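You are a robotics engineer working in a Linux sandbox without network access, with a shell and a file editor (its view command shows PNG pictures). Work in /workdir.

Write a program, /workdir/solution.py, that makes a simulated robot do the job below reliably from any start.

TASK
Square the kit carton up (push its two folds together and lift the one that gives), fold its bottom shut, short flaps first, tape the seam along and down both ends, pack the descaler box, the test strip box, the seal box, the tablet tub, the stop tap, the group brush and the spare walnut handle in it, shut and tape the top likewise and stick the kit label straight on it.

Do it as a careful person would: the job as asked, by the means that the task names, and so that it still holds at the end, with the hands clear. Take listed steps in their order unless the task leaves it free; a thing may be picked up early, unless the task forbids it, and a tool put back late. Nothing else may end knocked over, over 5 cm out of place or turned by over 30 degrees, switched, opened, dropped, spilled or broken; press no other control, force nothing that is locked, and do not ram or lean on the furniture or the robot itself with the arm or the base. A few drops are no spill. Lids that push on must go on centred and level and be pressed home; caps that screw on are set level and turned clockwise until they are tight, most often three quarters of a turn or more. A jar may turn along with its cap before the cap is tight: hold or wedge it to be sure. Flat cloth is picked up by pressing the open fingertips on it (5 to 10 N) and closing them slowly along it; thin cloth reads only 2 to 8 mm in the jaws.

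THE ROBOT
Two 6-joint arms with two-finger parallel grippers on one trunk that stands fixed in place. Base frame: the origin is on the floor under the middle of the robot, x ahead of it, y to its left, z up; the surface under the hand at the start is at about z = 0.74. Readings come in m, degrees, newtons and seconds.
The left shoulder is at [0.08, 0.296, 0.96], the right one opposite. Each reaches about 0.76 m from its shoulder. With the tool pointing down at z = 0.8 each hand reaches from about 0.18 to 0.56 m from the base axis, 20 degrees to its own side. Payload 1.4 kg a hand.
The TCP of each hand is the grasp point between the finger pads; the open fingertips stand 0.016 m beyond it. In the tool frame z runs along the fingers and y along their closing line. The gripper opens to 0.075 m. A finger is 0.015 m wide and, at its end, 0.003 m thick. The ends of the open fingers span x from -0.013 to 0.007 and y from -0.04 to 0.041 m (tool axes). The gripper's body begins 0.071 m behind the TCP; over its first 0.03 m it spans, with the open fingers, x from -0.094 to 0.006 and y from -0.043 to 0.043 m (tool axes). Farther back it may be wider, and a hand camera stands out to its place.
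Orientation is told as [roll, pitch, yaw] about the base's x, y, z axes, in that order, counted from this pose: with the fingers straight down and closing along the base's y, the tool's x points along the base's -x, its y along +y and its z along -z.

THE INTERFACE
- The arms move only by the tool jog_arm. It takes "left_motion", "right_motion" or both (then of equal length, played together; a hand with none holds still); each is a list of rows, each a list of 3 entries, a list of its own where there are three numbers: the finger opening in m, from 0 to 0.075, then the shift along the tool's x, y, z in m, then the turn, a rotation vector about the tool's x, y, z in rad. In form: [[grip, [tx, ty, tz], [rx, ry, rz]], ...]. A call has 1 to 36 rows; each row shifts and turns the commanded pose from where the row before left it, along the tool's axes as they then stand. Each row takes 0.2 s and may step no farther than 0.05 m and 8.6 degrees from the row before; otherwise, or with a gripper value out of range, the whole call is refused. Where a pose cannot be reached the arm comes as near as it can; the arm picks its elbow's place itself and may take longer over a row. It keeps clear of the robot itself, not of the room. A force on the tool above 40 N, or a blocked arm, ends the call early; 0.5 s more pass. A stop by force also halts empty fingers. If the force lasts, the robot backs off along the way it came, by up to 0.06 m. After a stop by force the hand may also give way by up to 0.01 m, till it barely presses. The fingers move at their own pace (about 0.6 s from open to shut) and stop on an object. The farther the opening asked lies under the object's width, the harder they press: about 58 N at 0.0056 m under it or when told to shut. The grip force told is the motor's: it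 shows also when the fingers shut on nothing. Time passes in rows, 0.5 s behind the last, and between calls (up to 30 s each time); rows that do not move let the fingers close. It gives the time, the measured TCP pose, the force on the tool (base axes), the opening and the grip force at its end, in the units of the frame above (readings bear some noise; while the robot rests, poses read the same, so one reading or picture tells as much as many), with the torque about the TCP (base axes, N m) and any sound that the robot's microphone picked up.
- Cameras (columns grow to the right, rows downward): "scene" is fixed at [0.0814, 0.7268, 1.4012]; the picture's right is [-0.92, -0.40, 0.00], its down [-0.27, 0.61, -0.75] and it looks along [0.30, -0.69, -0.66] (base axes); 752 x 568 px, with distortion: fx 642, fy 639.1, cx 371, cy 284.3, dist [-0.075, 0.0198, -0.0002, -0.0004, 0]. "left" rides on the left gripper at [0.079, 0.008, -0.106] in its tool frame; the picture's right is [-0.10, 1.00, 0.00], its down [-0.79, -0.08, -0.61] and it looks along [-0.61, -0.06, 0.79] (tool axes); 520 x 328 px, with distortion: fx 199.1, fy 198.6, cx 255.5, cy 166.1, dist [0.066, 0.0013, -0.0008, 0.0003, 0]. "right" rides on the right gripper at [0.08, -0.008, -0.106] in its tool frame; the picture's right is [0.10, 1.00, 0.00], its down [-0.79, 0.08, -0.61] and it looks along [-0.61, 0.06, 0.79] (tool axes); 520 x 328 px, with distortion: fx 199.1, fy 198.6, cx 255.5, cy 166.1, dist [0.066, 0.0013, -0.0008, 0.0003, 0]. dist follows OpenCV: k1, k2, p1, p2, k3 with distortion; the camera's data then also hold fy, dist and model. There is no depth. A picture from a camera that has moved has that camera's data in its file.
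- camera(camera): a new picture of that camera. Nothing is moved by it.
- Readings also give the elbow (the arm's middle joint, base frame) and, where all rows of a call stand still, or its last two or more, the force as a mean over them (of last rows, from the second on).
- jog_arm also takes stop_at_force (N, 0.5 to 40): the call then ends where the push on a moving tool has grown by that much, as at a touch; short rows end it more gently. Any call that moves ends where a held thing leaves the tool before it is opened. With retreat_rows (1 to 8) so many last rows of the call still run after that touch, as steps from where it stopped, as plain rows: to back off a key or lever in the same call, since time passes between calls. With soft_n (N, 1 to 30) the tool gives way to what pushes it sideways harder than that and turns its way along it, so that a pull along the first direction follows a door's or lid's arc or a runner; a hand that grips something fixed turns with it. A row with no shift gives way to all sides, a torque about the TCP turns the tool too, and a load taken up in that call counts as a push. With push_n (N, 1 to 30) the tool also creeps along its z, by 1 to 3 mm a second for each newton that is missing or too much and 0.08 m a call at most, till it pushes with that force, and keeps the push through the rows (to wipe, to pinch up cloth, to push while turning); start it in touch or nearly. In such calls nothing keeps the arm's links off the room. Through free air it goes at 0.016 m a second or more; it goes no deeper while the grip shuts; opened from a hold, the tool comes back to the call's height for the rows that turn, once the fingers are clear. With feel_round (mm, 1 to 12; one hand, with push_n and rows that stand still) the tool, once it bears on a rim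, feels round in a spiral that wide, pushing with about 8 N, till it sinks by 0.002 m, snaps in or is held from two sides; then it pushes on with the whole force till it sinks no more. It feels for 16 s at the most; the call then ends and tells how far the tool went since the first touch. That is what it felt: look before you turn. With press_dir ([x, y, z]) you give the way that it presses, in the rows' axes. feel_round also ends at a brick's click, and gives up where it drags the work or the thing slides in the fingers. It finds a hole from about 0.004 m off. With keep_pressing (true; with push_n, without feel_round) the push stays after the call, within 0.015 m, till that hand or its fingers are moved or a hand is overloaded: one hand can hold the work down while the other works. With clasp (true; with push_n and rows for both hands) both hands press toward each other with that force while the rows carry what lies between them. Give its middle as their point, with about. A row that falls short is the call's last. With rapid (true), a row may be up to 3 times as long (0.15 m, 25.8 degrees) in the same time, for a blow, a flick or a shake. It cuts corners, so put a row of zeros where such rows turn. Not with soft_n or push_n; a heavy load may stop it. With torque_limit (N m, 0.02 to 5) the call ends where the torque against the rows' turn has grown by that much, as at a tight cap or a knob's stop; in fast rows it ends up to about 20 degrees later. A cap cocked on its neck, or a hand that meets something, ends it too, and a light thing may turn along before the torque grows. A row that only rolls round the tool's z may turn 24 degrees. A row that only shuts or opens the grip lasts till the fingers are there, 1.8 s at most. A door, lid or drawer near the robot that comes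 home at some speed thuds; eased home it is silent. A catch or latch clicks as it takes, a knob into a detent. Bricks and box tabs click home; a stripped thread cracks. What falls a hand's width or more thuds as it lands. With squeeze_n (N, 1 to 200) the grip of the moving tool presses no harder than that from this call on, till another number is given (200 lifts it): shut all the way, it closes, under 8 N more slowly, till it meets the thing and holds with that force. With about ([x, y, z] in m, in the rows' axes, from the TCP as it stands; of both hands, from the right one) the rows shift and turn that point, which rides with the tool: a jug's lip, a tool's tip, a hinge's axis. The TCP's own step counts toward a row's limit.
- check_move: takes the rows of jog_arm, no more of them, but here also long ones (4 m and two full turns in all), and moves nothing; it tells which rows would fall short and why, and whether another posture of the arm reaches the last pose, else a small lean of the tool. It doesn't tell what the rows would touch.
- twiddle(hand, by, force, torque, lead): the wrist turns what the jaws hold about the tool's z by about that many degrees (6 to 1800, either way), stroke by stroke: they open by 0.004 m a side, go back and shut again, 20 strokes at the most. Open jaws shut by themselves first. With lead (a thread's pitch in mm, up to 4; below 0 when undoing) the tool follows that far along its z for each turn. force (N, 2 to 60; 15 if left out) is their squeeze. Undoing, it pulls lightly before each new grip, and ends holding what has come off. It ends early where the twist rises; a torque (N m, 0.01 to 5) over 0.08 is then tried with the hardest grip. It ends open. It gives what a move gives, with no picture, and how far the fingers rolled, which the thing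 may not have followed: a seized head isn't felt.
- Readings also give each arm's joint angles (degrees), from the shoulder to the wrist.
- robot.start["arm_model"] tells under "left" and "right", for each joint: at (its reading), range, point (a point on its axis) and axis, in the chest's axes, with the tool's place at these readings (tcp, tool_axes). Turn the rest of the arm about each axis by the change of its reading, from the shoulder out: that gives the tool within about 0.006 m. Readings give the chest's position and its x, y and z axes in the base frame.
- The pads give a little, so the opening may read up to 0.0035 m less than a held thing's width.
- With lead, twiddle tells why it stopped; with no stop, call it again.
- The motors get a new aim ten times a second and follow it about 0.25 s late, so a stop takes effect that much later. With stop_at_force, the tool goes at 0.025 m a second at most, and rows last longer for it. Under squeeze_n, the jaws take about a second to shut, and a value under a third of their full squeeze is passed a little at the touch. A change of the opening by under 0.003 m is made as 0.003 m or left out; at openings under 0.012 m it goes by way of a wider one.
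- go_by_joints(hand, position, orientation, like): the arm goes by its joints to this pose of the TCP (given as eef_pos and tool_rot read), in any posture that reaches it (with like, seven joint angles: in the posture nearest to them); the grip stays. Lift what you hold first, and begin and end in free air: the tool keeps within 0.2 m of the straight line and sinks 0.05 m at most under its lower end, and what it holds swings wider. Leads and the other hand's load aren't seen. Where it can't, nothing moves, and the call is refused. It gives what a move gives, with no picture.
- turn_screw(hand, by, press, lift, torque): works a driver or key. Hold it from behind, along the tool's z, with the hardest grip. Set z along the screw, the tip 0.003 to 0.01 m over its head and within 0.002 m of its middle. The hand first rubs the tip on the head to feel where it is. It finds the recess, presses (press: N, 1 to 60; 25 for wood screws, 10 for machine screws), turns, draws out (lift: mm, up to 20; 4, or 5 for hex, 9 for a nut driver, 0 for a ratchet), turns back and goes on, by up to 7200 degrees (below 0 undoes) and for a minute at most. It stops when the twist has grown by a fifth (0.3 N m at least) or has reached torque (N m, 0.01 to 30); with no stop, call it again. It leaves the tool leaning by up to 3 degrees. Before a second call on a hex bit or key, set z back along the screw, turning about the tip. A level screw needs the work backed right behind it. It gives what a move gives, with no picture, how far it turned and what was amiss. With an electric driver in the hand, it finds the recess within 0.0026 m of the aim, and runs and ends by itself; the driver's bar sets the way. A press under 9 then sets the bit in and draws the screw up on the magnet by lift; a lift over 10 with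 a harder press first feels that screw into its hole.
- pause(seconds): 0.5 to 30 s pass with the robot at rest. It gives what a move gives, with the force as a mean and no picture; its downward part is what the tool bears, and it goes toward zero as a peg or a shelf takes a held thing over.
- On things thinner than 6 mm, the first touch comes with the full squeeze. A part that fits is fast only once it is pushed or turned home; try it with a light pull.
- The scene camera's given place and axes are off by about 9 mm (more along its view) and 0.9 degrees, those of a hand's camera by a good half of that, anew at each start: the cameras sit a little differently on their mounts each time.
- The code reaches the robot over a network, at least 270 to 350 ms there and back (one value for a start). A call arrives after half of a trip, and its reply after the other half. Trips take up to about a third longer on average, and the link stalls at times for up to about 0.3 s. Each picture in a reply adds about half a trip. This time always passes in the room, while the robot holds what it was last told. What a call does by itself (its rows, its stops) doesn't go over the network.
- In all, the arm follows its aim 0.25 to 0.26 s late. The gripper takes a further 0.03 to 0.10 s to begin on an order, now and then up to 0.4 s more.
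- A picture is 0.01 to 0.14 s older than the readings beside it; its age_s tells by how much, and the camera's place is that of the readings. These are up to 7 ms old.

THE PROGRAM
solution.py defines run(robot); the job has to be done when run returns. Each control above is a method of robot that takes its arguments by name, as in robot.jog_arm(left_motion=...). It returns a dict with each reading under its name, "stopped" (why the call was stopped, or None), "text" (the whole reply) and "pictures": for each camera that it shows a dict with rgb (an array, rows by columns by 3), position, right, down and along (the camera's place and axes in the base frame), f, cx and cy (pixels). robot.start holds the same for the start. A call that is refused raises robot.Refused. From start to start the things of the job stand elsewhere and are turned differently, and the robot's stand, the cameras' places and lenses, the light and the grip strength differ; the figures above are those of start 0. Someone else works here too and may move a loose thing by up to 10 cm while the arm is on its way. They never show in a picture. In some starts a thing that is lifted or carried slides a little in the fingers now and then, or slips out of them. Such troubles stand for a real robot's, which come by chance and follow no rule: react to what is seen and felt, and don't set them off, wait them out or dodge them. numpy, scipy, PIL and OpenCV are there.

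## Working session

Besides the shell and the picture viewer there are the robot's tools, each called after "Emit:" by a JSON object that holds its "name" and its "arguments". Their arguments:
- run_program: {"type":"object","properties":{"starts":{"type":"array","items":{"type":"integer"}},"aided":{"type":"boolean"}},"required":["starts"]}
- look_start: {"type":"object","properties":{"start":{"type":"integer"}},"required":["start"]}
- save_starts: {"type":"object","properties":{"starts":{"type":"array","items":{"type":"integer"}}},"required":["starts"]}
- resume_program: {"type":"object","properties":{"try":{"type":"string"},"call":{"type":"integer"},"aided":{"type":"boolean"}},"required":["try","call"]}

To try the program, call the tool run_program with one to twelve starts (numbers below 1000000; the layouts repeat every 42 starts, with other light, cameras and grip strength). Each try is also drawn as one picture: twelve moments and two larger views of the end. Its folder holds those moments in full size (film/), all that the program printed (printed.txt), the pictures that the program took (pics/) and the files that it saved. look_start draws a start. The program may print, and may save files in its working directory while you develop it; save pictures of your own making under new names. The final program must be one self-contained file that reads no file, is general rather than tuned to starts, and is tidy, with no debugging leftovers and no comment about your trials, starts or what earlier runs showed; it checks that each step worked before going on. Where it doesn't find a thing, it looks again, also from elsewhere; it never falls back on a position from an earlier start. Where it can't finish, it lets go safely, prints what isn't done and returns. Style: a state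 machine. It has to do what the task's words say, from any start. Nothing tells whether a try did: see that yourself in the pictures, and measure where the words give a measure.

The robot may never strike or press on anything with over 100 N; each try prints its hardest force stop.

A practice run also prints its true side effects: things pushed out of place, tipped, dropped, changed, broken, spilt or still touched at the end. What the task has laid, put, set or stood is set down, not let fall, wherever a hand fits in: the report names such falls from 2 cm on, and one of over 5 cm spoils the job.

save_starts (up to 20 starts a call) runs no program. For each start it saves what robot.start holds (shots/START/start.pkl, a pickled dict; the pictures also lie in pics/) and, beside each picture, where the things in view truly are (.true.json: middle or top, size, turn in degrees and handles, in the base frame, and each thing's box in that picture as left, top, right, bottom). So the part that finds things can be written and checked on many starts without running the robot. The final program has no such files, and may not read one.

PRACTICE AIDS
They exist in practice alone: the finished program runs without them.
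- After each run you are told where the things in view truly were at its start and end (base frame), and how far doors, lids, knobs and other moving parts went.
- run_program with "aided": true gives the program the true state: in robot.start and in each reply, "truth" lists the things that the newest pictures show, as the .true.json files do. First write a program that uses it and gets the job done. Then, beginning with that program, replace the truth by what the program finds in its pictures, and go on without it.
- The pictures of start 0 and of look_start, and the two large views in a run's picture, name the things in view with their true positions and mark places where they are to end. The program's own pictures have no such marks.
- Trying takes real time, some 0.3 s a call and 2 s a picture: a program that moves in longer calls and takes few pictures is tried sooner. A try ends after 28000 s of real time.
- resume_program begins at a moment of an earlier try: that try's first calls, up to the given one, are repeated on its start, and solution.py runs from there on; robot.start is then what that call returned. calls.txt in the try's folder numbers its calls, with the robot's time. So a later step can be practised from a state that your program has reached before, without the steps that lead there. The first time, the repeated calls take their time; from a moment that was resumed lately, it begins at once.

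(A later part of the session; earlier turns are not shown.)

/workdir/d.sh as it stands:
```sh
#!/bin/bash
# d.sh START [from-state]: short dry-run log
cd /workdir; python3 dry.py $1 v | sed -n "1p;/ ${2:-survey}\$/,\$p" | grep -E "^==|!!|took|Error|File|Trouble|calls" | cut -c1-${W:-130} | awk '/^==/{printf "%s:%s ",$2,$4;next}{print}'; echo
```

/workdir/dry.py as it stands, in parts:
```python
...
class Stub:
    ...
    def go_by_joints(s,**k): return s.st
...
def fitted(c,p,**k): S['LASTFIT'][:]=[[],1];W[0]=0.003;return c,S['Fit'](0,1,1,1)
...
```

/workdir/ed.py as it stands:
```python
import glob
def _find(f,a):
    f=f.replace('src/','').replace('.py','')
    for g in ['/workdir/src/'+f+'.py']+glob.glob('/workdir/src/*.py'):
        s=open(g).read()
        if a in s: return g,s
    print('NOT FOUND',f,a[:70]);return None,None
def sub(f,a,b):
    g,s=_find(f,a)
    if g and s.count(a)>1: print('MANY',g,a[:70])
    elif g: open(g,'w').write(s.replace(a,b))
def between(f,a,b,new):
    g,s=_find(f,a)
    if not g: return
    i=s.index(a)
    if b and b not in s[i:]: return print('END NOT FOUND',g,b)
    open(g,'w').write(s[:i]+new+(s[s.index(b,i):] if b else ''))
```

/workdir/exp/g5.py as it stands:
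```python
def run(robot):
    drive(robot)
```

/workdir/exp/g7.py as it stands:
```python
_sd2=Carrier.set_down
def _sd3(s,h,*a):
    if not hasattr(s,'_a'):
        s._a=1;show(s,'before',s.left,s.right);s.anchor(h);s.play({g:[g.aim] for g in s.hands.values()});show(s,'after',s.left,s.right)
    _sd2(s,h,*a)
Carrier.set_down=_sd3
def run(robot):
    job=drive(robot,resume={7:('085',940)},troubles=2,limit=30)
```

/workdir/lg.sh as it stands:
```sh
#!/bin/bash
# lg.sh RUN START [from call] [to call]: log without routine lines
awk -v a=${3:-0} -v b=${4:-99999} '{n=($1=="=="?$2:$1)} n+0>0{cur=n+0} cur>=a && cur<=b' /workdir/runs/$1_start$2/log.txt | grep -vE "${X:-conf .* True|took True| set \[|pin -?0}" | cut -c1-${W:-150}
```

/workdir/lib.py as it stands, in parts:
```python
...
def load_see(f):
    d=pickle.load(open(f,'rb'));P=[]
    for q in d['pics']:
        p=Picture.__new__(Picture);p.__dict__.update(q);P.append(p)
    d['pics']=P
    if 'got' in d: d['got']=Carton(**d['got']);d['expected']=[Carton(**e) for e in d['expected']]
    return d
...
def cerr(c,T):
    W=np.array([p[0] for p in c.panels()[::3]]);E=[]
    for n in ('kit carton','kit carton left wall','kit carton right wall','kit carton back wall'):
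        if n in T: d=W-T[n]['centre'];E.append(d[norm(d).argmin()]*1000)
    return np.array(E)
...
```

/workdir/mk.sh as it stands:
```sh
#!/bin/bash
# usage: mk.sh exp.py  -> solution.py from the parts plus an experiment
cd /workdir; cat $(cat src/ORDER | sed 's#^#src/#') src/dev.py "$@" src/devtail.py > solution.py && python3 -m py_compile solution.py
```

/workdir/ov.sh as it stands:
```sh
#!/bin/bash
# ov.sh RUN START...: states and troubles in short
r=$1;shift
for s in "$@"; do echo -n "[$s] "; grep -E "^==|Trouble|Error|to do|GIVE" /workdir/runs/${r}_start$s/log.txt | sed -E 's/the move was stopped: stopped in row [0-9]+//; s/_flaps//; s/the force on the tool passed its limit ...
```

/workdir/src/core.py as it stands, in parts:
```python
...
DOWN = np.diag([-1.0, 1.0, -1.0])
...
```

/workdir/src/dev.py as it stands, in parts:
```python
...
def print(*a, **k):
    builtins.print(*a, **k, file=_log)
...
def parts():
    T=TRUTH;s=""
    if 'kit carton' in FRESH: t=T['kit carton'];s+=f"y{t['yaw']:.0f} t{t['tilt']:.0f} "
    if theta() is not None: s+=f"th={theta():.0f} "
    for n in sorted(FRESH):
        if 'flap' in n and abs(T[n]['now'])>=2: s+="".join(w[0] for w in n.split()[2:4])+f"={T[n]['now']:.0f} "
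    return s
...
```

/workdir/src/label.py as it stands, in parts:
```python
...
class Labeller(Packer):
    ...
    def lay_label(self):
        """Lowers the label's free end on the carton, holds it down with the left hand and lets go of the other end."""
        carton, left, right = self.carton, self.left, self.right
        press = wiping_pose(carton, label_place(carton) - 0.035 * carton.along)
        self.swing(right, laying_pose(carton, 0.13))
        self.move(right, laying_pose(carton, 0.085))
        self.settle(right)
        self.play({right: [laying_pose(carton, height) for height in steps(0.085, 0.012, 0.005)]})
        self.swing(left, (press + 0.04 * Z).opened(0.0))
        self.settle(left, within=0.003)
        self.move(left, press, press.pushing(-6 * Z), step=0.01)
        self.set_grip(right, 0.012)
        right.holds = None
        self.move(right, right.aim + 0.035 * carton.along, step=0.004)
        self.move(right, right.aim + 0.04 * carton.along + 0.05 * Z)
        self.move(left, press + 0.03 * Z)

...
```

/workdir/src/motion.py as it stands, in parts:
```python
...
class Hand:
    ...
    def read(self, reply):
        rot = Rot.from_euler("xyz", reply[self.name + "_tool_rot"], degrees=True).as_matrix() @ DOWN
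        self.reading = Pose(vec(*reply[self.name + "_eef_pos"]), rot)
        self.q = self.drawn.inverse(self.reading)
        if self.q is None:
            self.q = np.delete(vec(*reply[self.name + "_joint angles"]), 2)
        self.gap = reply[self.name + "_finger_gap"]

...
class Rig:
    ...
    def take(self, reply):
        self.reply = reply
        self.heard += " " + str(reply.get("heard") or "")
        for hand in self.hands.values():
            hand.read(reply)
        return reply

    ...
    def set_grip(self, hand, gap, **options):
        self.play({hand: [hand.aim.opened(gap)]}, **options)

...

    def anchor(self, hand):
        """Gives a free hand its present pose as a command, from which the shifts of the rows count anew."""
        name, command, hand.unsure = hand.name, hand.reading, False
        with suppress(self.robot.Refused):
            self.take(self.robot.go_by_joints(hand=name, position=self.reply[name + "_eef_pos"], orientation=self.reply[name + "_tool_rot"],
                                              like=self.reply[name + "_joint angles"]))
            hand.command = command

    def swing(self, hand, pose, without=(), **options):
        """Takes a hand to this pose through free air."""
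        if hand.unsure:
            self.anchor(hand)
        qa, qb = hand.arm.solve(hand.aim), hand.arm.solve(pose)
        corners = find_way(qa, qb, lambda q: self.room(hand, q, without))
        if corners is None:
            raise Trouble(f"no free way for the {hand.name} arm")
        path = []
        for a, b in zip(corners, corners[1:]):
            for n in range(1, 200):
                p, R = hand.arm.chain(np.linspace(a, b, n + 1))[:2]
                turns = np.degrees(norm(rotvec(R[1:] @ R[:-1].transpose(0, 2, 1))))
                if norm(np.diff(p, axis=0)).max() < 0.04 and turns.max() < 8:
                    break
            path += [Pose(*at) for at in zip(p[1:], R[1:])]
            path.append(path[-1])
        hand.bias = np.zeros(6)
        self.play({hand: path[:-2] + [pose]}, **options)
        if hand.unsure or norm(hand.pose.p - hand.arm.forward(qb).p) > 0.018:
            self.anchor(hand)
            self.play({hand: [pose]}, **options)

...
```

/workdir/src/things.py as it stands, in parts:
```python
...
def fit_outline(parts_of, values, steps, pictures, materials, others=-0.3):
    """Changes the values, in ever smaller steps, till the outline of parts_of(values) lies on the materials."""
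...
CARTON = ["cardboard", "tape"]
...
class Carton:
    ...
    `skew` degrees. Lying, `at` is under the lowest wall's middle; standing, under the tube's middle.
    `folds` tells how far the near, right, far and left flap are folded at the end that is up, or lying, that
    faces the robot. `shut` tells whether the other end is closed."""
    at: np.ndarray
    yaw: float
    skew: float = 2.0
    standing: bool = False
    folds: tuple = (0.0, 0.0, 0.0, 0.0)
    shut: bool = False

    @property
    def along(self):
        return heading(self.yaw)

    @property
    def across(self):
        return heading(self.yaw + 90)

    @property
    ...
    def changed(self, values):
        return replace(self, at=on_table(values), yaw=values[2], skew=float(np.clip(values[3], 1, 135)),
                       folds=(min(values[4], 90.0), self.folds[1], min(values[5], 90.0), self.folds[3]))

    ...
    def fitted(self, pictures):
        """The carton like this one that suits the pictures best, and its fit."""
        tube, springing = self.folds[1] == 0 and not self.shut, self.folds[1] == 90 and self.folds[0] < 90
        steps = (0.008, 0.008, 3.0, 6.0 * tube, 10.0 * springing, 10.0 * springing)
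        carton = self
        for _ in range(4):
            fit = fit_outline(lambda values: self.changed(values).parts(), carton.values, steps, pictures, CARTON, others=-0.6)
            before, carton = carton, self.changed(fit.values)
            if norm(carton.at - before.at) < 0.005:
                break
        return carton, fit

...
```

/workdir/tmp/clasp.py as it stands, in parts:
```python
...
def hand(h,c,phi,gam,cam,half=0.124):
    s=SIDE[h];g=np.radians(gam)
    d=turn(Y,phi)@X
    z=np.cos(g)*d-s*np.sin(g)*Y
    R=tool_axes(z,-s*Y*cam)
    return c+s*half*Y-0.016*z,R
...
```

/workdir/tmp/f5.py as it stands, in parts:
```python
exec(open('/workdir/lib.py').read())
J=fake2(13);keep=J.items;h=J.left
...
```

```bash
cd /workdir && W=150 ./lg.sh 086 7 | grep -v '^!!' | head -80
```

```text
== 940 1669s bend_long_flaps
946 SEE q0.89 n3 372 -40 y-52 s90 f2/-2 err [-1  1  1] max 4 y-50 t90 th=89 lb=90 lt=89 rb=90 rt=86 
950 1686s shut | l [0.436 0.021 0.914] off[-3 -1  0] 1d g3  y-51 t90 th=89 lb=90 lt=89 rb=90 rt=86 
956 1696s bend_long  y-57 t90 th=89 ft=24 lb=90 lt=89 rb=90 rt=86 
962 SEE q0.91 n3 371 -42 y-58 s90 f4/26 err [-1  1  1] max 4 y-57 t90 th=89 ft=24 lt=89 rb=90 rt=86 
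967 1715s shut | l [ 0.297 -0.081  0.913] off[-1  0 -1] 0d g3  y-57 t90 th=89 bt=2 ft=24 lt=89 rb=90 rt=86 
976 1729s bend_long  y-33 t90 th=89 bt=22 ft=17 lt=89 rb=90 rt=86 
== 976 1729s press_long_flaps
982 SEE q0.90 n3 462 -20 y-34 s90 f29/21 err [-1  3  1] max 4 y-33 t90 th=89 bt=22 ft=17 lt=89 rb=90 rt=86 
998 1762s press_long  y-33 t90 th=89 bt=47 ft=48 lt=89 rb=90 rt=88 
== 998 1762s check_flaps
1004 SEE q0.89 n3 462 -19 y-33 s90 f54/53 err [-1  4  1] max 5 y-33 t90 th=89 bt=47 ft=48 lt=89 rb=90 rt=88 
== 1004 1769s take_gun
1004 take tape gun r at[ 0.38 -0.64] el70 w22 lean6 tilt0
1017 1793s shut | r [ 0.412 -0.615  0.765] off[-1  1  1] 0d g22  y-33 t90 th=89 lt=89 
== 1019 1796s tape_seam
== 1090 1896s lay_gun
1091 1899s before | l [0.271 0.421 0.991] off[1 1 1] 0d g30 | r [0.234 0.13  0.985] off[-1  2 -1] 1d g22 snap y-33 t90 th=89 bt=90 ft=90 lt=90 rb=90 r
1092 1900s ANCHOR | r [0.23  0.124 0.958] off[ -5  -4 -28] 5d g22  y-33 t90 th=89 bt=90 ft=90 lt=90 rb=90 rt=90 
1093 1901s after | l [0.27  0.421 0.99 ] off[0 1 0] 0d g30 | r [0.233 0.13  0.979] off[-1  1 -7] 1d g22  y-33 t90 th=89 bt=90 ft=90 lt=90 rb=90 rt=90 
1100 1917s let go | r [ 0.413 -0.615  0.773] off[ 2 -1 10] 1d g22  y-33 t90 th=89 lt=90 
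== 1102 1920s check_flaps
1108 SEE q0.89 n3 461 -19 y-34 s90 f90/90 err [-2  4  1] max 6 y-33 t90 th=89 bt=90 ft=90 lt=90 rt=90 
== 1108 1930s face_carton
1121 1953s slide  y-81 t90 th=89 bt=90 ft=90 lt=90 rt=90 
1127 SEE q0.89 n3 426 -21 y-80 s90 f90/90 err [-2  2  1] max 4 y-81 t90 th=89 bt=90 ft=90 lt=90 rt=90 
== 1127 1960s face_carton
1137 1979s slide  y-90 t90 th=89 bt=90 ft=90 lt=90 rt=90 
1143 SEE q0.88 n3 425 -5 y-89 s90 f90/90 err [-3  3  1] max 5 y-90 t90 th=89 bt=90 ft=90 lt=90 rt=90 
== 1143 1985s face_carton
== 1143 1985s check_tape
1150 tape True ['TTTTTTTTTTTTTTTTTTTTTTT', 'TTTT', 'TTTT'] y-90 t90 th=89 bt=90 ft=90 lt=90 rt=90 
== 1150 1996s take_label
1155 spot label True q0.91 v1.0 -4,5,1
1165 2022s shut | r [ 0.587 -0.286  0.83 ] off[3 0 7] 1d g0  y-90 t90 th=89 bt=90 ft=90 lt=90 
1167 peel_label 285 148 67 -75.0 [0.876, 0.949] y-90 t90 th=
== 1167 2028s stick_label
1177 lay_label -2 -40 -1 1.0 [0.845, 0.846] y-90 t90 th=
== 1177 2050s rub_label
1195 SEE q0.67 n6 425 -6 y-89 s90 f90/90 err [-2  2  1] max 5 y-90 t90 th=89 bt=90 ft=90 lt=90 rt=90 
Trouble in rub_label: the carton does not look as it should
== 1195 2069s recover
1215 SEE q0.67 n6 425 -6 y-90 s90 f90/90 err [-2  2  1] max 4 y-90 t90 th=89 bt=90 ft=90 lt=90 rt=90 
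Trouble in recover: the carton does not look as it should
== 1215 2089s recover
1235 SEE q0.67 n6 425 -5 y-89 s90 f90/90 err [-2  3  1] max 5 y-90 t90 th=89 bt=90 ft=90 lt=90 rt=90 
Trouble in recover: the carton does not look as it should
== 1235 2109s recover
to do ['stick the label straight on', 'put the tape gun back']
```

View /workdir/runs/086_start7/film.png

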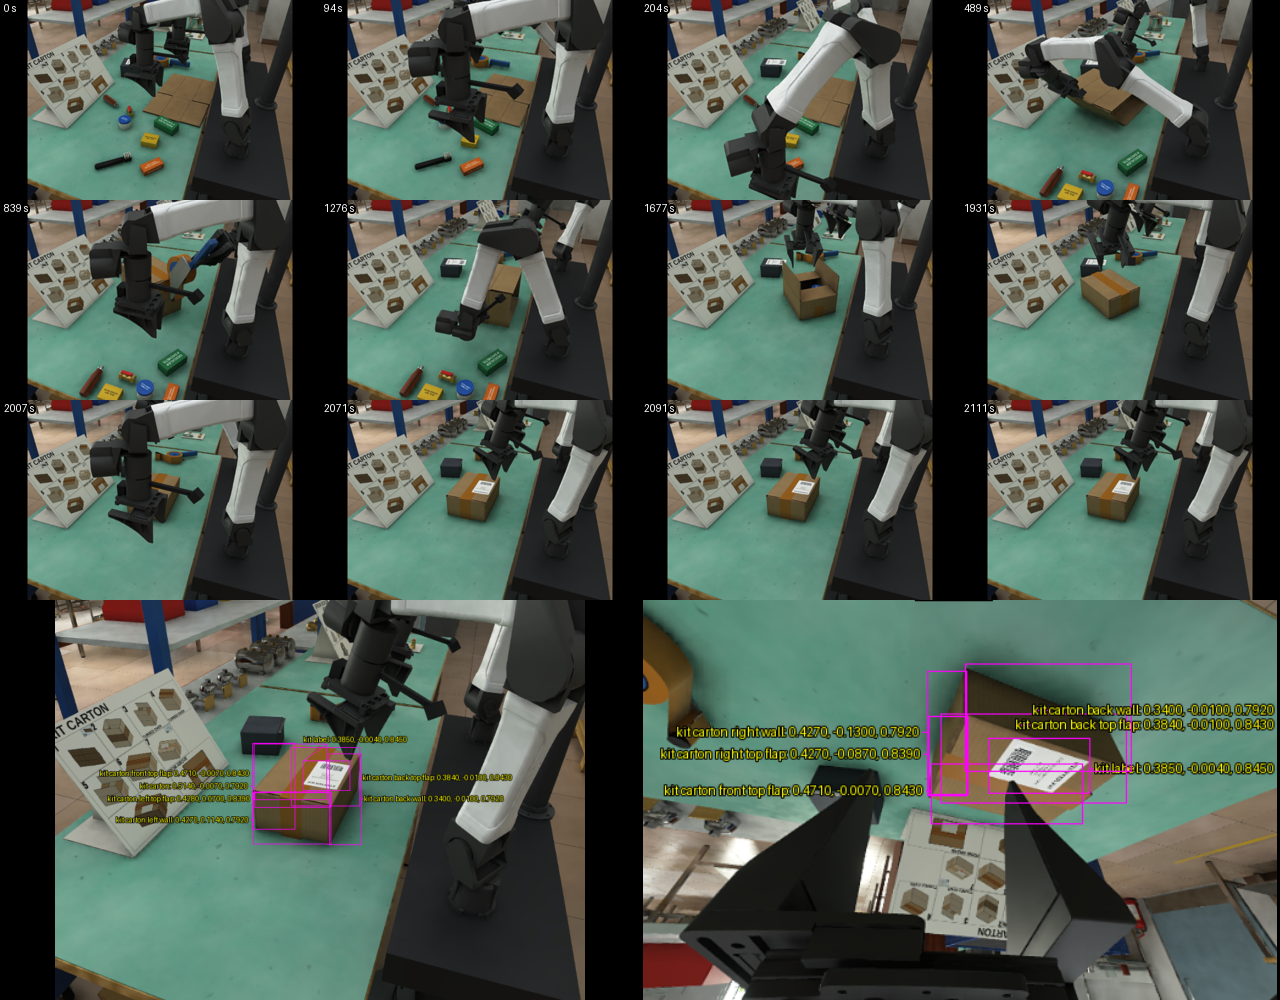

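```bash
cd /workdir && python3 - <<'E'
from ed import *
between('motion','    def anchor(','    def swing(','''    def anchor(self, hand):
        """Gives a free hand its command outright, so that the shifts of the rows count from there."""
        rot, hand.unsure = Rot.from_matrix(hand.command.R @ DOWN).as_euler("xyz", degrees=True), False
        with suppress(self.robot.Refused):
            self.take(self.robot.go_by_joints(hand=hand.name, position=hand.command.p.tolist(), orientation=rot.tolist(),
                                              like=self.reply[hand.name + "_joint angles"]))

''')
sub('things','''        carton = self
        for _ in range(4):
            fit = fit_outline(lambda values: self.changed(values).parts(), carton.values, steps, pictures, CARTON, others=-0.6)''',
'''        carton, materials = self, CARTON + ["white"] * self.labelled
        for _ in range(4):
            fit = fit_outline(lambda values: self.changed(values).parts(), carton.values, steps, pictures, materials, others=-0.6)''')
sub('things','''    shut: bool = False
''','''    shut: bool = False
    labelled: bool = False
''')
sub('label','''        self.set_grip(right, 0.012)
        right.holds = None
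''','''        self.set_grip(right, 0.012)
        right.holds, self.carton = None, replace(carton, labelled=True)
''')
E
cat > tmp/lb.py <<'E'
exec(open('/workdir/lib.py').read())
d=load_see('/workdir/runs/086_start7/see_1195.pkl');P=d['pics'][-3:]
for lab in (False,True):
    c,f=replace(d['got'],labelled=lab).fitted(P);print(c.values,f.agreement,f.views,cerr(c,d['truth']).mean(0))
E
python3 tmp/lb.py
sed -i "s/resume={7:('085',940)}/resume={7:('086',1167)}/" exp/g7.py; ./mk.sh exp/g7.py; ls runs/086_start7/state*
```

```text
[  0.426  -0.006 -89.     90.     90.     90.   ] 0.6691366075225642 2.70983506844199 [-1.08  2.25  1.  ]
[  0.426  -0.006 -89.     90.     90.     90.   ] 0.8934464753932815 2.70983506844199 [-1.08  2.25  1.  ]
runs/086_start7/state_1004_take_gun.pkl
runs/086_start7/state_1019_tape_seam.pkl
runs/086_start7/state_1090_lay_gun.pkl
runs/086_start7/state_1102_check_flaps.pkl
runs/086_start7/state_1108_face_carton.pkl
runs/086_start7/state_1127_face_carton.pkl
runs/086_start7/state_1143_check_tape.pkl
runs/086_start7/state_1143_face_carton.pkl
runs/086_start7/state_1150_take_label.pkl
runs/086_start7/state_1167_stick_label.pkl
runs/086_start7/state_1177_rub_label.pkl
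runs/086_start7/state_1195_recover.pkl
runs/086_start7/state_1215_recover.pkl
runs/086_start7/state_1235_recover.pkl
runs/086_start7/state_940_bend_long_flaps.pkl
runs/086_start7/state_976_press_long_flaps.pkl
runs/086_start7/state_998_check_flaps.pkl
```

```bash
cd /workdir && ./mk.sh exp/g5.py && ./d.sh 4 2>&1 | grep -v took | cut -c1-900
```

```text
4 784 calls 3572 rows 107 pics
116:place_flat 124:place_flat 127:loosen 130:square 142:place_flat 145:stand_up 152:place_flat 155:fold_short_flaps !! reach 168 right 6 7 -50.0 [ 0.418 -0.072  1.06 ] None
!! reach 169 right 0 4 -10.2 [ 0.418 -0.072  1.046] [27. 45. 25. 98. 74. -0.]
253:tape_seam !! reach 325 left 3 4 -9.4 [0.481 0.073 0.991] [14. 59. 23. 97. 58. 63.]
565:pack 568:fold_short_flaps !! reach 582 right 4 5 -7.3 [ 0.457 -0.064  0.976] [ 26.  58.  18.  95.  73. -11.]
831:return_gun 831:withdraw 
```

Emit:
{"name": "run_program", "arguments": {"starts": [13,48,12,16,46,19], "aided": true}}

```text
start 13: the program ran to its end; ended at 2433 s after 1386 calls; force stops 0; side effects: none; picture: runs/087_start13/film.png
truly, at the start (base frame, m): kit carton middle [0.422, 0.036, 0.742], turned -62.0 degrees; descaler box middle [0.396, 0.368, 0.757], turned -9.0 degrees; kit carton inside top [0.382, 0.015, 0.828], turned -62.0 degrees; test strip box middle [0.532, 0.25, 0.751], turned -52.0 degrees; seal box middle [0.706, 0.136, 0.753], turned -108.0 degrees; tablet tub middle [0.51, 0.342, 0.759], turned 111.0 degrees; stop tap middle [0.625, 0.201, 0.758], turned 75.0 degrees; group brush middle [0.651, 0.389, 0.755], turned 176.0 degrees; spare walnut handle middle [0.69, 0.025, 0.754], turned -35.0 degrees; kit label middle [0.753, -0.19, 0.815], turned -86.0 degrees; kit carton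 front bottom flap middle [0.339, -0.008, 0.742], turned to 0.0 degrees (shut 90.0, open 0.0); kit carton left bottom flap middle [0.326, 0.025, 0.749], turned to 0.0 degrees (shut 90.0, open 0.0); kit carton back bottom flap middle [0.418, -0.158, 0.752], turned to 0.0 degrees (shut 90.0, open 0.0); kit carton left wall middle [0.405, 0.067, 0.749], turned to 2.0 degrees (shut 90.0, open 0.0); kit carton back wall middle [0.501, -0.114, 0.752], turned to 178.0 degrees (shut 90.0, open 0.0); kit carton front top flap middle [0.504, 0.08, 0.742], turned to 0.0 degrees (shut 90.0, open 0.0)
truly, at the end (base frame, m): kit carton middle [0.51, -0.008, 0.792], turned -86.0 degrees; kit label middle [0.378, -0.018, 0.845], turned 5.0 degrees; blue tape gun middle [0.531, -0.431, 0.769], turned -5.0 degrees; kit carton right wall middle [0.432, -0.137, 0.792], turned to 89.2 degrees (shut 90.0, open 0.0); kit carton right top flap middle [0.429, -0.094, 0.839], turned to 90.0 degrees (shut 90.0, open 0.0); kit carton left wall middle [0.414, 0.106, 0.792], turned to 89.2 degrees (shut 90.0, open 0.0); kit carton left top flap middle [0.418, 0.063, 0.839], turned to 90.0 degrees (shut 90.0, open 0.0); kit carton back top flap middle [0.38, -0.019, 0.843], turned to 90.2 degrees (shut 90.0, open 0.0); kit carton back wall middle [0.337, -0.023, 0.792], turned to 90.8 degrees (shut 90.0, open 0.0)
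truly, parts that move: kit carton front bottom flap turns from 90 (shut) to 0 (open) degrees: 0 at the start, -0.2 to 90.3 on the way, 90.1 at the end; kit carton left bottom flap turns from 90 (shut) to 0 (open) degrees: 0 at the start, -0.9 to 155.6 on the way, 89.8 at the end; kit carton back bottom flap turns from 90 (shut) to 0 (open) degrees: 0 at the start, -3 to 90.3 on the way, 90 at the end; kit carton left wall turns from 90 (shut) to 0 (open) degrees: 2 at the start, 2 to 135 on the way, 89.2 at the end; kit carton back wall turns from 90 (shut) to 0 (open) degrees: 178 at the start, 45 to 178 on the way, 90.8 at the end; kit carton front top flap turns from 90 (shut) to 0 (open) degrees: 0 at the start, -0.8 to 90.3 on the way, 90.2 at the end; kit carton left top flap turns from 90 (shut) to 0 (open) degrees: 0 at the start, -0.5 to 151.5 on the way, 90 at the end; kit carton back top flap turns from 90 (shut) to 0 (open) degrees: 0 at the start, -0.7 to 90.3 on the way, 90.2 at the end

start 48: the program ran to its end; ended at 1187 s after 765 calls; force stops 0; side effects: none; picture: runs/087_start48/film.png
truly, at the start (base frame, m): kit carton middle [0.465, 0.025, 0.742], turned -90.0 degrees; descaler box middle [0.628, 0.293, 0.757], turned -19.0 degrees; kit carton inside top [0.42, 0.025, 0.828], turned -90.0 degrees; test strip box middle [0.329, 0.345, 0.751], turned -60.0 degrees; seal box middle [0.475, 0.264, 0.753], turned 76.0 degrees; tablet tub middle [0.507, 0.365, 0.759], turned 149.0 degrees; stop tap middle [0.431, 0.173, 0.758], turned -6.0 degrees; group brush middle [0.683, 0.19, 0.755], turned 168.0 degrees; spare walnut handle middle [0.71, -0.046, 0.754], turned -17.0 degrees; kit label middle [0.695, -0.2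, 0.815], turned -90.0 degrees; kit carton back bottom flap middle [0.371, -0.145, 0.752], turned to 0.0 degrees (shut 90.0, open 0.0); kit carton front bottom flap middle [0.371, 0.025, 0.742], turned to 0.0 degrees (shut 90.0, open 0.0); kit carton left bottom flap middle [0.375, 0.06, 0.749], turned to 0.0 degrees (shut 90.0, open 0.0); kit carton back wall middle [0.465, -0.145, 0.752], turned to 178.0 degrees (shut 90.0, open 0.0); kit carton left wall middle [0.465, 0.06, 0.749], turned to 2.0 degrees (shut 90.0, open 0.0); kit carton back top flap middle [0.559, -0.145, 0.752], turned to 0.0 degrees (shut 90.0, open 0.0)
truly, at the end (base frame, m): descaler box middle [0.628, 0.293, 0.757], turned -19.0 degrees; kit carton inside top [0.42, 0.025, 0.828], turned -90.0 degrees; seal box middle [0.324, 0.438, 0.753], turned 180.0 degrees; stop tap middle [0.428, 0.455, 0.758], turned -149.0 degrees; group brush middle [0.683, 0.19, 0.755], turned 168.0 degrees; spare walnut handle middle [0.711, -0.044, 0.754], turned -22.0 degrees; kit label middle [0.695, -0.2, 0.815], turned -90.0 degrees; blue tape gun middle [0.49, -0.394, 0.769], turned 2.0 degrees; kit carton right bottom flap middle [0.375, -0.18, 0.745], turned to -0.0 degrees (shut 90.0, open 0.0); kit carton back bottom flap middle [0.371, -0.145, 0.752], turned to 0.0 degrees (shut 90.0, open 0.0); kit carton back wall middle [0.465, -0.145, 0.752], turned to 178.0 degrees (shut 90.0, open 0.0); kit carton left bottom flap middle [0.375, 0.06, 0.749], turned to 0.0 degrees (shut 90.0, open 0.0)
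truly, parts that move: kit carton back bottom flap turns from 90 (shut) to 0 (open) degrees: 0 at the start, 0 to 0 on the way, 0 at the end; kit carton front bottom flap turns from 90 (shut) to 0 (open) degrees: 0 at the start, 0 to 0 on the way, 0 at the end; kit carton left bottom flap turns from 90 (shut) to 0 (open) degrees: 0 at the start, 0 to 0 on the way, 0 at the end; kit carton back wall turns from 90 (shut) to 0 (open) degrees: 178 at the start, 178 to 178 on the way, 178 at the end; kit carton left wall turns from 90 (shut) to 0 (open) degrees: 2 at the start, 2 to 2 on the way, 2 at the end; kit carton back top flap turns from 90 (shut) to 0 (open) degrees: 0 at the start, 0 to 0 on the way, 0 at the end; kit carton left top flap turns from 90 (shut) to 0 (open) degrees: 0 at the start, 0 to 0 on the way, 0 at the end; kit carton front top flap turns from 90 (shut) to 0 (open) degrees: 0 at the start, 0 to 0 on the way, 0 at the end

start 12: the program ran to its end; ended at 2201 s after 1255 calls; force stops 0; side effects: none; picture: runs/087_start12/film.png
truly, at the start (base frame, m): kit carton middle [0.396, -0.022, 0.742], turned -107.0 degrees; descaler box middle [0.326, 0.357, 0.757], turned -108.0 degrees; kit carton inside top [0.353, -0.01, 0.828], turned -107.0 degrees; test strip box middle [0.483, 0.44, 0.751], turned -32.0 degrees; seal box middle [0.479, 0.211, 0.753], turned 119.0 degrees; tablet tub middle [0.304, 0.221, 0.759], turned -74.0 degrees; stop tap middle [0.404, 0.302, 0.758], turned 112.0 degrees; group brush middle [0.601, 0.252, 0.755], turned 7.0 degrees; spare walnut handle middle [0.606, 0.096, 0.754], turned -90.0 degrees; kit label middle [0.596, -0.195, 0.815], turned -75.0 degrees; kit carton front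 bottom flap middle [0.306, 0.005, 0.742], turned to 0.0 degrees (shut 90.0, open 0.0); kit carton left bottom flap middle [0.32, 0.037, 0.749], turned to 0.0 degrees (shut 90.0, open 0.0); kit carton back bottom flap middle [0.257, -0.158, 0.752], turned to 0.0 degrees (shut 90.0, open 0.0); kit carton left wall middle [0.406, 0.011, 0.749], turned to 2.0 degrees (shut 90.0, open 0.0); kit carton back wall middle [0.347, -0.185, 0.752], turned to 178.0 degrees (shut 90.0, open 0.0); kit carton front top flap middle [0.485, -0.049, 0.742], turned to 0.0 degrees (shut 90.0, open 0.0)
truly, at the end (base frame, m): kit carton middle [0.513, -0.015, 0.792], turned -88.0 degrees; kit label middle [0.38, -0.014, 0.845], turned 2.0 degrees; blue tape gun middle [0.474, -0.376, 0.769], turned 9.0 degrees; kit carton right wall middle [0.431, -0.14, 0.792], turned to 89.4 degrees (shut 90.0, open 0.0); kit carton right top flap middle [0.429, -0.097, 0.839], turned to 90.0 degrees (shut 90.0, open 0.0); kit carton left wall middle [0.422, 0.103, 0.792], turned to 89.4 degrees (shut 90.0, open 0.0); kit carton left top flap middle [0.424, 0.06, 0.839], turned to 90.0 degrees (shut 90.0, open 0.0); kit carton back top flap middle [0.383, -0.021, 0.843], turned to 90.2 degrees (shut 90.0, open 0.0); kit carton back wall middle [0.34, -0.022, 0.792], turned to 90.6 degrees (shut 90.0, open 0.0)
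truly, parts that move: kit carton front bottom flap turns from 90 (shut) to 0 (open) degrees: 0 at the start, -0.5 to 90.3 on the way, 90 at the end; kit carton left bottom flap turns from 90 (shut) to 0 (open) degrees: 0 at the start, -0.6 to 154.5 on the way, 89.9 at the end; kit carton back bottom flap turns from 90 (shut) to 0 (open) degrees: 0 at the start, -1.7 to 90.3 on the way, 90 at the end; kit carton left wall turns from 90 (shut) to 0 (open) degrees: 2 at the start, 2 to 135 on the way, 89.4 at the end; kit carton back wall turns from 90 (shut) to 0 (open) degrees: 178 at the start, 45 to 178 on the way, 90.6 at the end; kit carton front top flap turns from 90 (shut) to 0 (open) degrees: 0 at the start, -1 to 90.3 on the way, 90.3 at the end; kit carton back top flap turns from 90 (shut) to 0 (open) degrees: 0 at the start, -0.1 to 90.3 on the way, 90.2 at the end; kit carton left top flap turns from 90 (shut) to 0 (open) degrees: 0 at the start, -0.6 to 148.5 on the way, 90 at the end

start 16: the program ran to its end; ended at 2401 s after 1408 calls; force stops 0; side effects: none; picture: runs/087_start16/film.png
truly, at the start (base frame, m): kit carton middle [0.32, -0.033, 0.742], turned -81.0 degrees; descaler box middle [0.196, 0.182, 0.757], turned -59.0 degrees; kit carton inside top [0.276, -0.04, 0.828], turned -81.0 degrees; test strip box middle [0.4, 0.315, 0.751], turned -125.0 degrees; seal box middle [0.437, 0.196, 0.753], turned 153.0 degrees; tablet tub middle [0.522, 0.134, 0.759], turned -180.0 degrees; stop tap middle [0.305, 0.17, 0.758], turned 11.0 degrees; group brush middle [0.286, 0.337, 0.755], turned 151.0 degrees; spare walnut handle middle [0.532, -0.053, 0.754], turned -130.0 degrees; kit label middle [0.531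, -0.234, 0.815], turned -91.0 degrees; kit carton left bottom flap middle [0.226, -0.013, 0.749], turned to 0.0 degrees (shut 90.0, open 0.0); kit carton front bottom flap middle [0.228, -0.048, 0.742], turned to 0.0 degrees (shut 90.0, open 0.0); kit carton left wall middle [0.315, 0.002, 0.749], turned to 2.0 degrees (shut 90.0, open 0.0); kit carton left top flap middle [0.403, 0.016, 0.749], turned to 0.0 degrees (shut 90.0, open 0.0); kit carton back bottom flap middle [0.255, -0.216, 0.752], turned to 0.0 degrees (shut 90.0, open 0.0); kit carton back wall middle [0.348, -0.201, 0.752], turned to 178.0 degrees (shut 90.0, open 0.0)
truly, at the end (base frame, m): kit carton middle [0.513, -0.012, 0.792], turned -88.0 degrees; kit label middle [0.382, -0.013, 0.845], turned 1.0 degrees; kit carton left top flap middle [0.423, 0.064, 0.839], turned to 90.0 degrees (shut 90.0, open 0.0); kit carton right top flap middle [0.429, -0.094, 0.839], turned to 90.0 degrees (shut 90.0, open 0.0); kit carton back top flap middle [0.382, -0.016, 0.843], turned to 90.2 degrees (shut 90.0, open 0.0); kit carton left wall middle [0.422, 0.107, 0.792], turned to 90.0 degrees (shut 90.0, open 0.0); kit carton right wall middle [0.43, -0.137, 0.792], turned to 90.0 degrees (shut 90.0, open 0.0); kit carton back wall middle [0.339, -0.018, 0.792], turned to 90.0 degrees (shut 90.0, open 0.0); kit carton front top flap middle [0.47, -0.014, 0.843], turned to 90.3 degrees (shut 90.0, open 0.0); label feeder middle [0.557, -0.234, 0.777], turned -91.0 degrees
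truly, parts that move: kit carton left bottom flap turns from 90 (shut) to 0 (open) degrees: 0 at the start, -0.7 to 150.7 on the way, 89.7 at the end; kit carton front bottom flap turns from 90 (shut) to 0 (open) degrees: 0 at the start, -0.5 to 90.3 on the way, 90.1 at the end; kit carton left wall turns from 90 (shut) to 0 (open) degrees: 2 at the start, 2 to 135 on the way, 90 at the end; kit carton left top flap turns from 90 (shut) to 0 (open) degrees: 0 at the start, -0.6 to 153 on the way, 90 at the end; kit carton back bottom flap turns from 90 (shut) to 0 (open) degrees: 0 at the start, -1.5 to 90.3 on the way, 90 at the end; kit carton back wall turns from 90 (shut) to 0 (open) degrees: 178 at the start, 45 to 178 on the way, 90 at the end; kit carton right bottom flap turns from 90 (shut) to 0 (open) degrees: -0 at the start, -0.3 to 153.9 on the way, 89.7 at the end; kit carton right top flap turns from 90 (shut) to 0 (open) degrees: -0 at the start, -0.5 to 151.9 on the way, 90 at the end

start 46: the program ran to its end; ended at 1445 s after 1001 calls; force stops 0; side effects: none; picture: runs/087_start46/film.png
truly, at the start (base frame, m): kit carton middle [0.461, -0.027, 0.742], turned -89.0 degrees; descaler box middle [0.359, 0.202, 0.757], turned -102.0 degrees; kit carton inside top [0.416, -0.028, 0.828], turned -89.0 degrees; test strip box middle [0.356, 0.389, 0.751], turned -85.0 degrees; seal box middle [0.537, 0.225, 0.753], turned -54.0 degrees; tablet tub middle [0.626, 0.319, 0.759], turned 95.0 degrees; stop tap middle [0.694, -0.059, 0.758], turned 89.0 degrees; group brush middle [0.431, 0.373, 0.755], turned -70.0 degrees; spare walnut handle middle [0.69, 0.117, 0.754], turned 168.0 degrees; kit label middle [0.681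, -0.254, 0.815], turned -68.0 degrees; kit carton left bottom flap middle [0.37, 0.006, 0.749], turned to 0.0 degrees (shut 90.0, open 0.0); kit carton front bottom flap middle [0.367, -0.029, 0.742], turned to 0.0 degrees (shut 90.0, open 0.0); kit carton back bottom flap middle [0.371, -0.199, 0.752], turned to 0.0 degrees (shut 90.0, open 0.0); kit carton left wall middle [0.46, 0.008, 0.749], turned to 2.0 degrees (shut 90.0, open 0.0); kit carton back wall middle [0.465, -0.197, 0.752], turned to 178.0 degrees (shut 90.0, open 0.0); kit carton left top flap middle [0.55, 0.011, 0.749], turned to 0.0 degrees (shut 90.0, open 0.0)
truly, at the end (base frame, m): kit carton middle [0.461, -0.027, 0.742], turned -89.0 degrees; descaler box middle [0.528, 0.468, 0.757], turned 60.0 degrees; kit carton inside top [0.416, -0.028, 0.828], turned -89.0 degrees; test strip box middle [0.335, 0.5, 0.751], turned 0.0 degrees; seal box middle [0.438, 0.5, 0.753], turned 0.0 degrees; tablet tub middle [0.626, 0.319, 0.759], turned 95.0 degrees; stop tap middle [0.726, -0.009, 0.758], turned 54.0 degrees; group brush middle [0.364, 0.442, 0.755], turned 180.0 degrees; spare walnut handle middle [0.69, 0.117, 0.754], turned 168.0 degrees; kit label middle [0.681, -0.254, 0.815], turned -68.0 degrees; kit carton right bottom flap middle [0.376, -0.234, 0.745], turned to -0.0 degrees (shut 90.0, open 0.0); kit carton back bottom flap middle [0.371, -0.199, 0.752], turned to 0.0 degrees (shut 90.0, open 0.0); kit carton back wall middle [0.465, -0.197, 0.752], turned to 178.0 degrees (shut 90.0, open 0.0); blue tape gun middle [0.591, -0.446, 0.769], turned 9.0 degrees; kit carton back top flap middle [0.559, -0.194, 0.752], turned to 0.0 degrees (shut 90.0, open 0.0)
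truly, parts that move: kit carton left bottom flap turns from 90 (shut) to 0 (open) degrees: 0 at the start, 0 to 0 on the way, 0 at the end; kit carton front bottom flap turns from 90 (shut) to 0 (open) degrees: 0 at the start, 0 to 0 on the way, 0 at the end; kit carton back bottom flap turns from 90 (shut) to 0 (open) degrees: 0 at the start, 0 to 0 on the way, 0 at the end; kit carton left wall turns from 90 (shut) to 0 (open) degrees: 2 at the start, 2 to 2 on the way, 2 at the end; kit carton back wall turns from 90 (shut) to 0 (open) degrees: 178 at the start, 178 to 178 on the way, 178 at the end; kit carton left top flap turns from 90 (shut) to 0 (open) degrees: 0 at the start, 0 to 0 on the way, 0 at the end; kit carton back top flap turns from 90 (shut) to 0 (open) degrees: 0 at the start, 0 to 0 on the way, 0 at the end; kit carton front top flap turns from 90 (shut) to 0 (open) degrees: 0 at the start, 0 to 0 on the way, 0 at the end

start 19: the program ran to its end; ended at 2081 s after 1150 calls; force stops 0; side effects: none; picture: runs/087_start19/film.png
truly, at the start (base frame, m): kit carton middle [0.409, -0.005, 0.742], turned -90.0 degrees; descaler box middle [0.316, 0.286, 0.757], turned -115.0 degrees; kit carton inside top [0.364, -0.005, 0.828], turned -90.0 degrees; test strip box middle [0.326, 0.399, 0.751], turned 114.0 degrees; seal box middle [0.439, 0.327, 0.753], turned 179.0 degrees; tablet tub middle [0.528, 0.153, 0.759], turned -69.0 degrees; stop tap middle [0.597, 0.322, 0.758], turned 37.0 degrees; group brush middle [0.453, 0.385, 0.755], turned -6.0 degrees; spare walnut handle middle [0.682, 0.063, 0.754], turned -106.0 degrees; kit label middle [0.645, -0.2, 0.815], turned -90.0 degrees; kit carton front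 bottom flap middle [0.315, -0.005, 0.742], turned to 0.0 degrees (shut 90.0, open 0.0); kit carton back bottom flap middle [0.316, -0.175, 0.752], turned to 0.0 degrees (shut 90.0, open 0.0); kit carton left bottom flap middle [0.319, 0.03, 0.749], turned to 0.0 degrees (shut 90.0, open 0.0); kit carton left wall middle [0.409, 0.03, 0.749], turned to 2.0 degrees (shut 90.0, open 0.0); kit carton back wall middle [0.41, -0.175, 0.752], turned to 178.0 degrees (shut 90.0, open 0.0); kit carton left top flap middle [0.499, 0.031, 0.749], turned to 0.0 degrees (shut 90.0, open 0.0)
truly, at the end (base frame, m): kit carton middle [0.521, -0.022, 0.792], turned -93.0 degrees; kit label middle [0.398, -0.013, 0.845], turned -4.0 degrees; blue tape gun middle [0.451, -0.395, 0.769], turned 2.0 degrees; kit carton right wall middle [0.427, -0.14, 0.792], turned to 89.1 degrees (shut 90.0, open 0.0); kit carton right top flap middle [0.429, -0.097, 0.839], turned to 90.0 degrees (shut 90.0, open 0.0); kit carton left wall middle [0.44, 0.103, 0.792], turned to 89.1 degrees (shut 90.0, open 0.0); kit carton left top flap middle [0.438, 0.06, 0.839], turned to 90.0 degrees (shut 90.0, open 0.0); kit carton back top flap middle [0.39, -0.017, 0.843], turned to 90.2 degrees (shut 90.0, open 0.0)
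truly, parts that move: kit carton front bottom flap turns from 90 (shut) to 0 (open) degrees: 0 at the start, -0.2 to 90.3 on the way, 90 at the end; kit carton back bottom flap turns from 90 (shut) to 0 (open) degrees: 0 at the start, -2.7 to 90.3 on the way, 90 at the end; kit carton left bottom flap turns from 90 (shut) to 0 (open) degrees: 0 at the start, -1.1 to 153.2 on the way, 89.7 at the end; kit carton left wall turns from 90 (shut) to 0 (open) degrees: 2 at the start, 2 to 135 on the way, 89.1 at the end; kit carton back wall turns from 90 (shut) to 0 (open) degrees: 178 at the start, 45 to 178 on the way, 90.9 at the end; kit carton left top flap turns from 90 (shut) to 0 (open) degrees: 0 at the start, -1 to 151.5 on the way, 90 at the end; kit carton front top flap turns from 90 (shut) to 0 (open) degrees: 0 at the start, -2.8 to 90.3 on the way, 90.3 at the end; kit carton back top flap turns from 90 (shut) to 0 (open) degrees: 0 at the start, 0 to 90.4 on the way, 90.2 at the end
```

```bash
cd /workdir; cp -r src old/src_087; W=1500 ./ov.sh 087 13 12 16 19 48 46
```

```text
[13]  101:clear 207:place_flatx2 231:loosen 258:square 271:place_flat 277:stand_up 284:place_flat 290:fold_short 312:crease_short 331:bend_long 369:press_long 392:check 398:take_gun 409:tape_seam 474:lay_gun 481:check 487:face_cartonx2 502:check_tape 509:turn_overx5 572:pack <(left hand): the held thing left the tool> 585:recover 597:packx9 <(left hand): the held thing left the tool> 777:recover 789:pack <(left hand): the held thing left the tool> 805:recover 817:packx4 <the stop tap could not be picked up> 955:recover 963:packx7 1058:fold_short 1082:crease_short 1103:bend_long 1139:press_long 1162:check 1168:take_gun 1182:tape_seam 1250:lay_gun 1258:check 1264:face_cartonx2 1285:check_tape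 1292:take_label 1312:stick_label 1324:rub_label 1348:return_gunx2 1384:withdraw <to do []>
[12]  101:clear <(left hand): the held thing left the tool> 242:recover 255:clear <(left hand): the held thing left the tool> 269:recover 281:clear 299:place_flatx2 327:loosen 354:square 369:place_flat 375:stand_up 383:place_flat 389:fold_short 411:crease_short 432:bend_long 469:press_long 491:check 497:take_gun 509:tape_seam 573:lay_gun 580:check 586:face_cartonx2 602:check_tape 609:turn_overx3 638:packx6 <(left hand): the held thing left the tool> 751:recover 763:packx4 810:fold_short 833:crease_short 853:bend_long 889:press_long 909:check 915:take_gun 928:tape_seam 1000:lay_gun <(right hand): the held thing left the tool> 1002:recover 1015:check 1021:face_cartonx2 1039:check_tape 1065:take_gun 1076:tape_seam 1140:lay_gun 1149:check 1155:face_cartonx2 1174:check_tape 1181:take_label 1196:stick_label 1208:rub_label 1231:return_gunx2 1253:withdraw <to do []>
[16]  101:clear <(left hand): the held thing left the tool> 195:recover 207:clear 283:place_flatx3 332:loosen 359:square 374:place_flat 381:stand_up 390:place_flat 396:fold_short 420:crease_short 441:bend_long 479:press_long 500:check 506:take_gun 517:tape_seam 582:lay_gun 590:check 596:take_gun 612:tape_seam 677:lay_gun 685:check 691:take_gun 702:tape_seam 768:lay_gun 776:check 782:take_gun 799:tape_seam <(right hand): the held thing left the tool> 800:recover 812:check 818:face_cartonx3 845:check_tape 852:turn_overx5 910:packx11 1100:fold_short 1122:crease_short 1140:bend_long 1176:press_long 1196:check 1202:take_gun 1216:tape_seam 1280:lay_gun <(right hand): the held thing left the tool> 1283:recover 1296:check 1302:face_cartonx2 1320:check_tape 1327:take_label 1344:stick_label 1353:rub_label 1376:return_gun <no way to put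 the tape gun back> 1376:recover 1384:return_gun <no way to put the tape gun back> 1384:recover 1392:return_gun <no way to put the tape gun back> 1392:recover 1400:return_gun <no way to put the tape gun back> 1400:recover 1408:return_gun <no way to put the tape gun back> 1408:recover <to do ['put the tape gun back']>
[19]  103:clear 216:place_flatx2 235:loosen 261:square 274:place_flat 280:stand_up 287:place_flat 293:fold_short 315:crease_short 333:bend_long 369:press_long 389:check 395:take_gun 405:tape_seam 470:lay_gun 479:check 485:face_cartonx3 512:check_tape 519:turn_overx3 545:packx9 716:fold_short 738:crease_short 758:bend_long 795:press_long 816:check 822:take_gun 832:tape_seam 902:lay_gun 909:check 915:face_cartonx2 934:check_tape 960:take_gun 971:tape_seam 1035:lay_gun 1045:check 1051:face_cartonx2 1070:check_tape 1077:take_label 1092:stick_label 1104:rub_label 1127:return_gunx2 1148:withdraw <to do []>
[48]  101:clear <the spare walnut handle could not be picked up> 270:recover 278:clear <the spare walnut handle could not be picked up> 364:recover 372:clear <the spare walnut handle could not be picked up> 454:recover 462:clear <the spare walnut handle could not be picked up> 547:recover 555:clear <the spare walnut handle could not be picked up> 634:recover 642:clear <the spare walnut handle could not be picked up> 726:recover <GIVE UP> 734:give_up 736:return_gunx2 763:withdraw <to do ['square the carton', 'fold and tape the b>
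[46]  101:clear <the stop tap could not be picked up> 406:recover 414:clear <the stop tap could not be picked up> 530:recover 538:clear <the stop tap could not be picked up> 623:recover 631:clear <the stop tap could not be picked up> 751:recover 759:clear <the stop tap could not be picked up> 865:recover 873:clear <the stop tap could not be picked up> 965:recover <GIVE UP> 973:give_up 975:return_gunx2 999:withdraw <to do ['square the carton', 'fold and tape the b>
```

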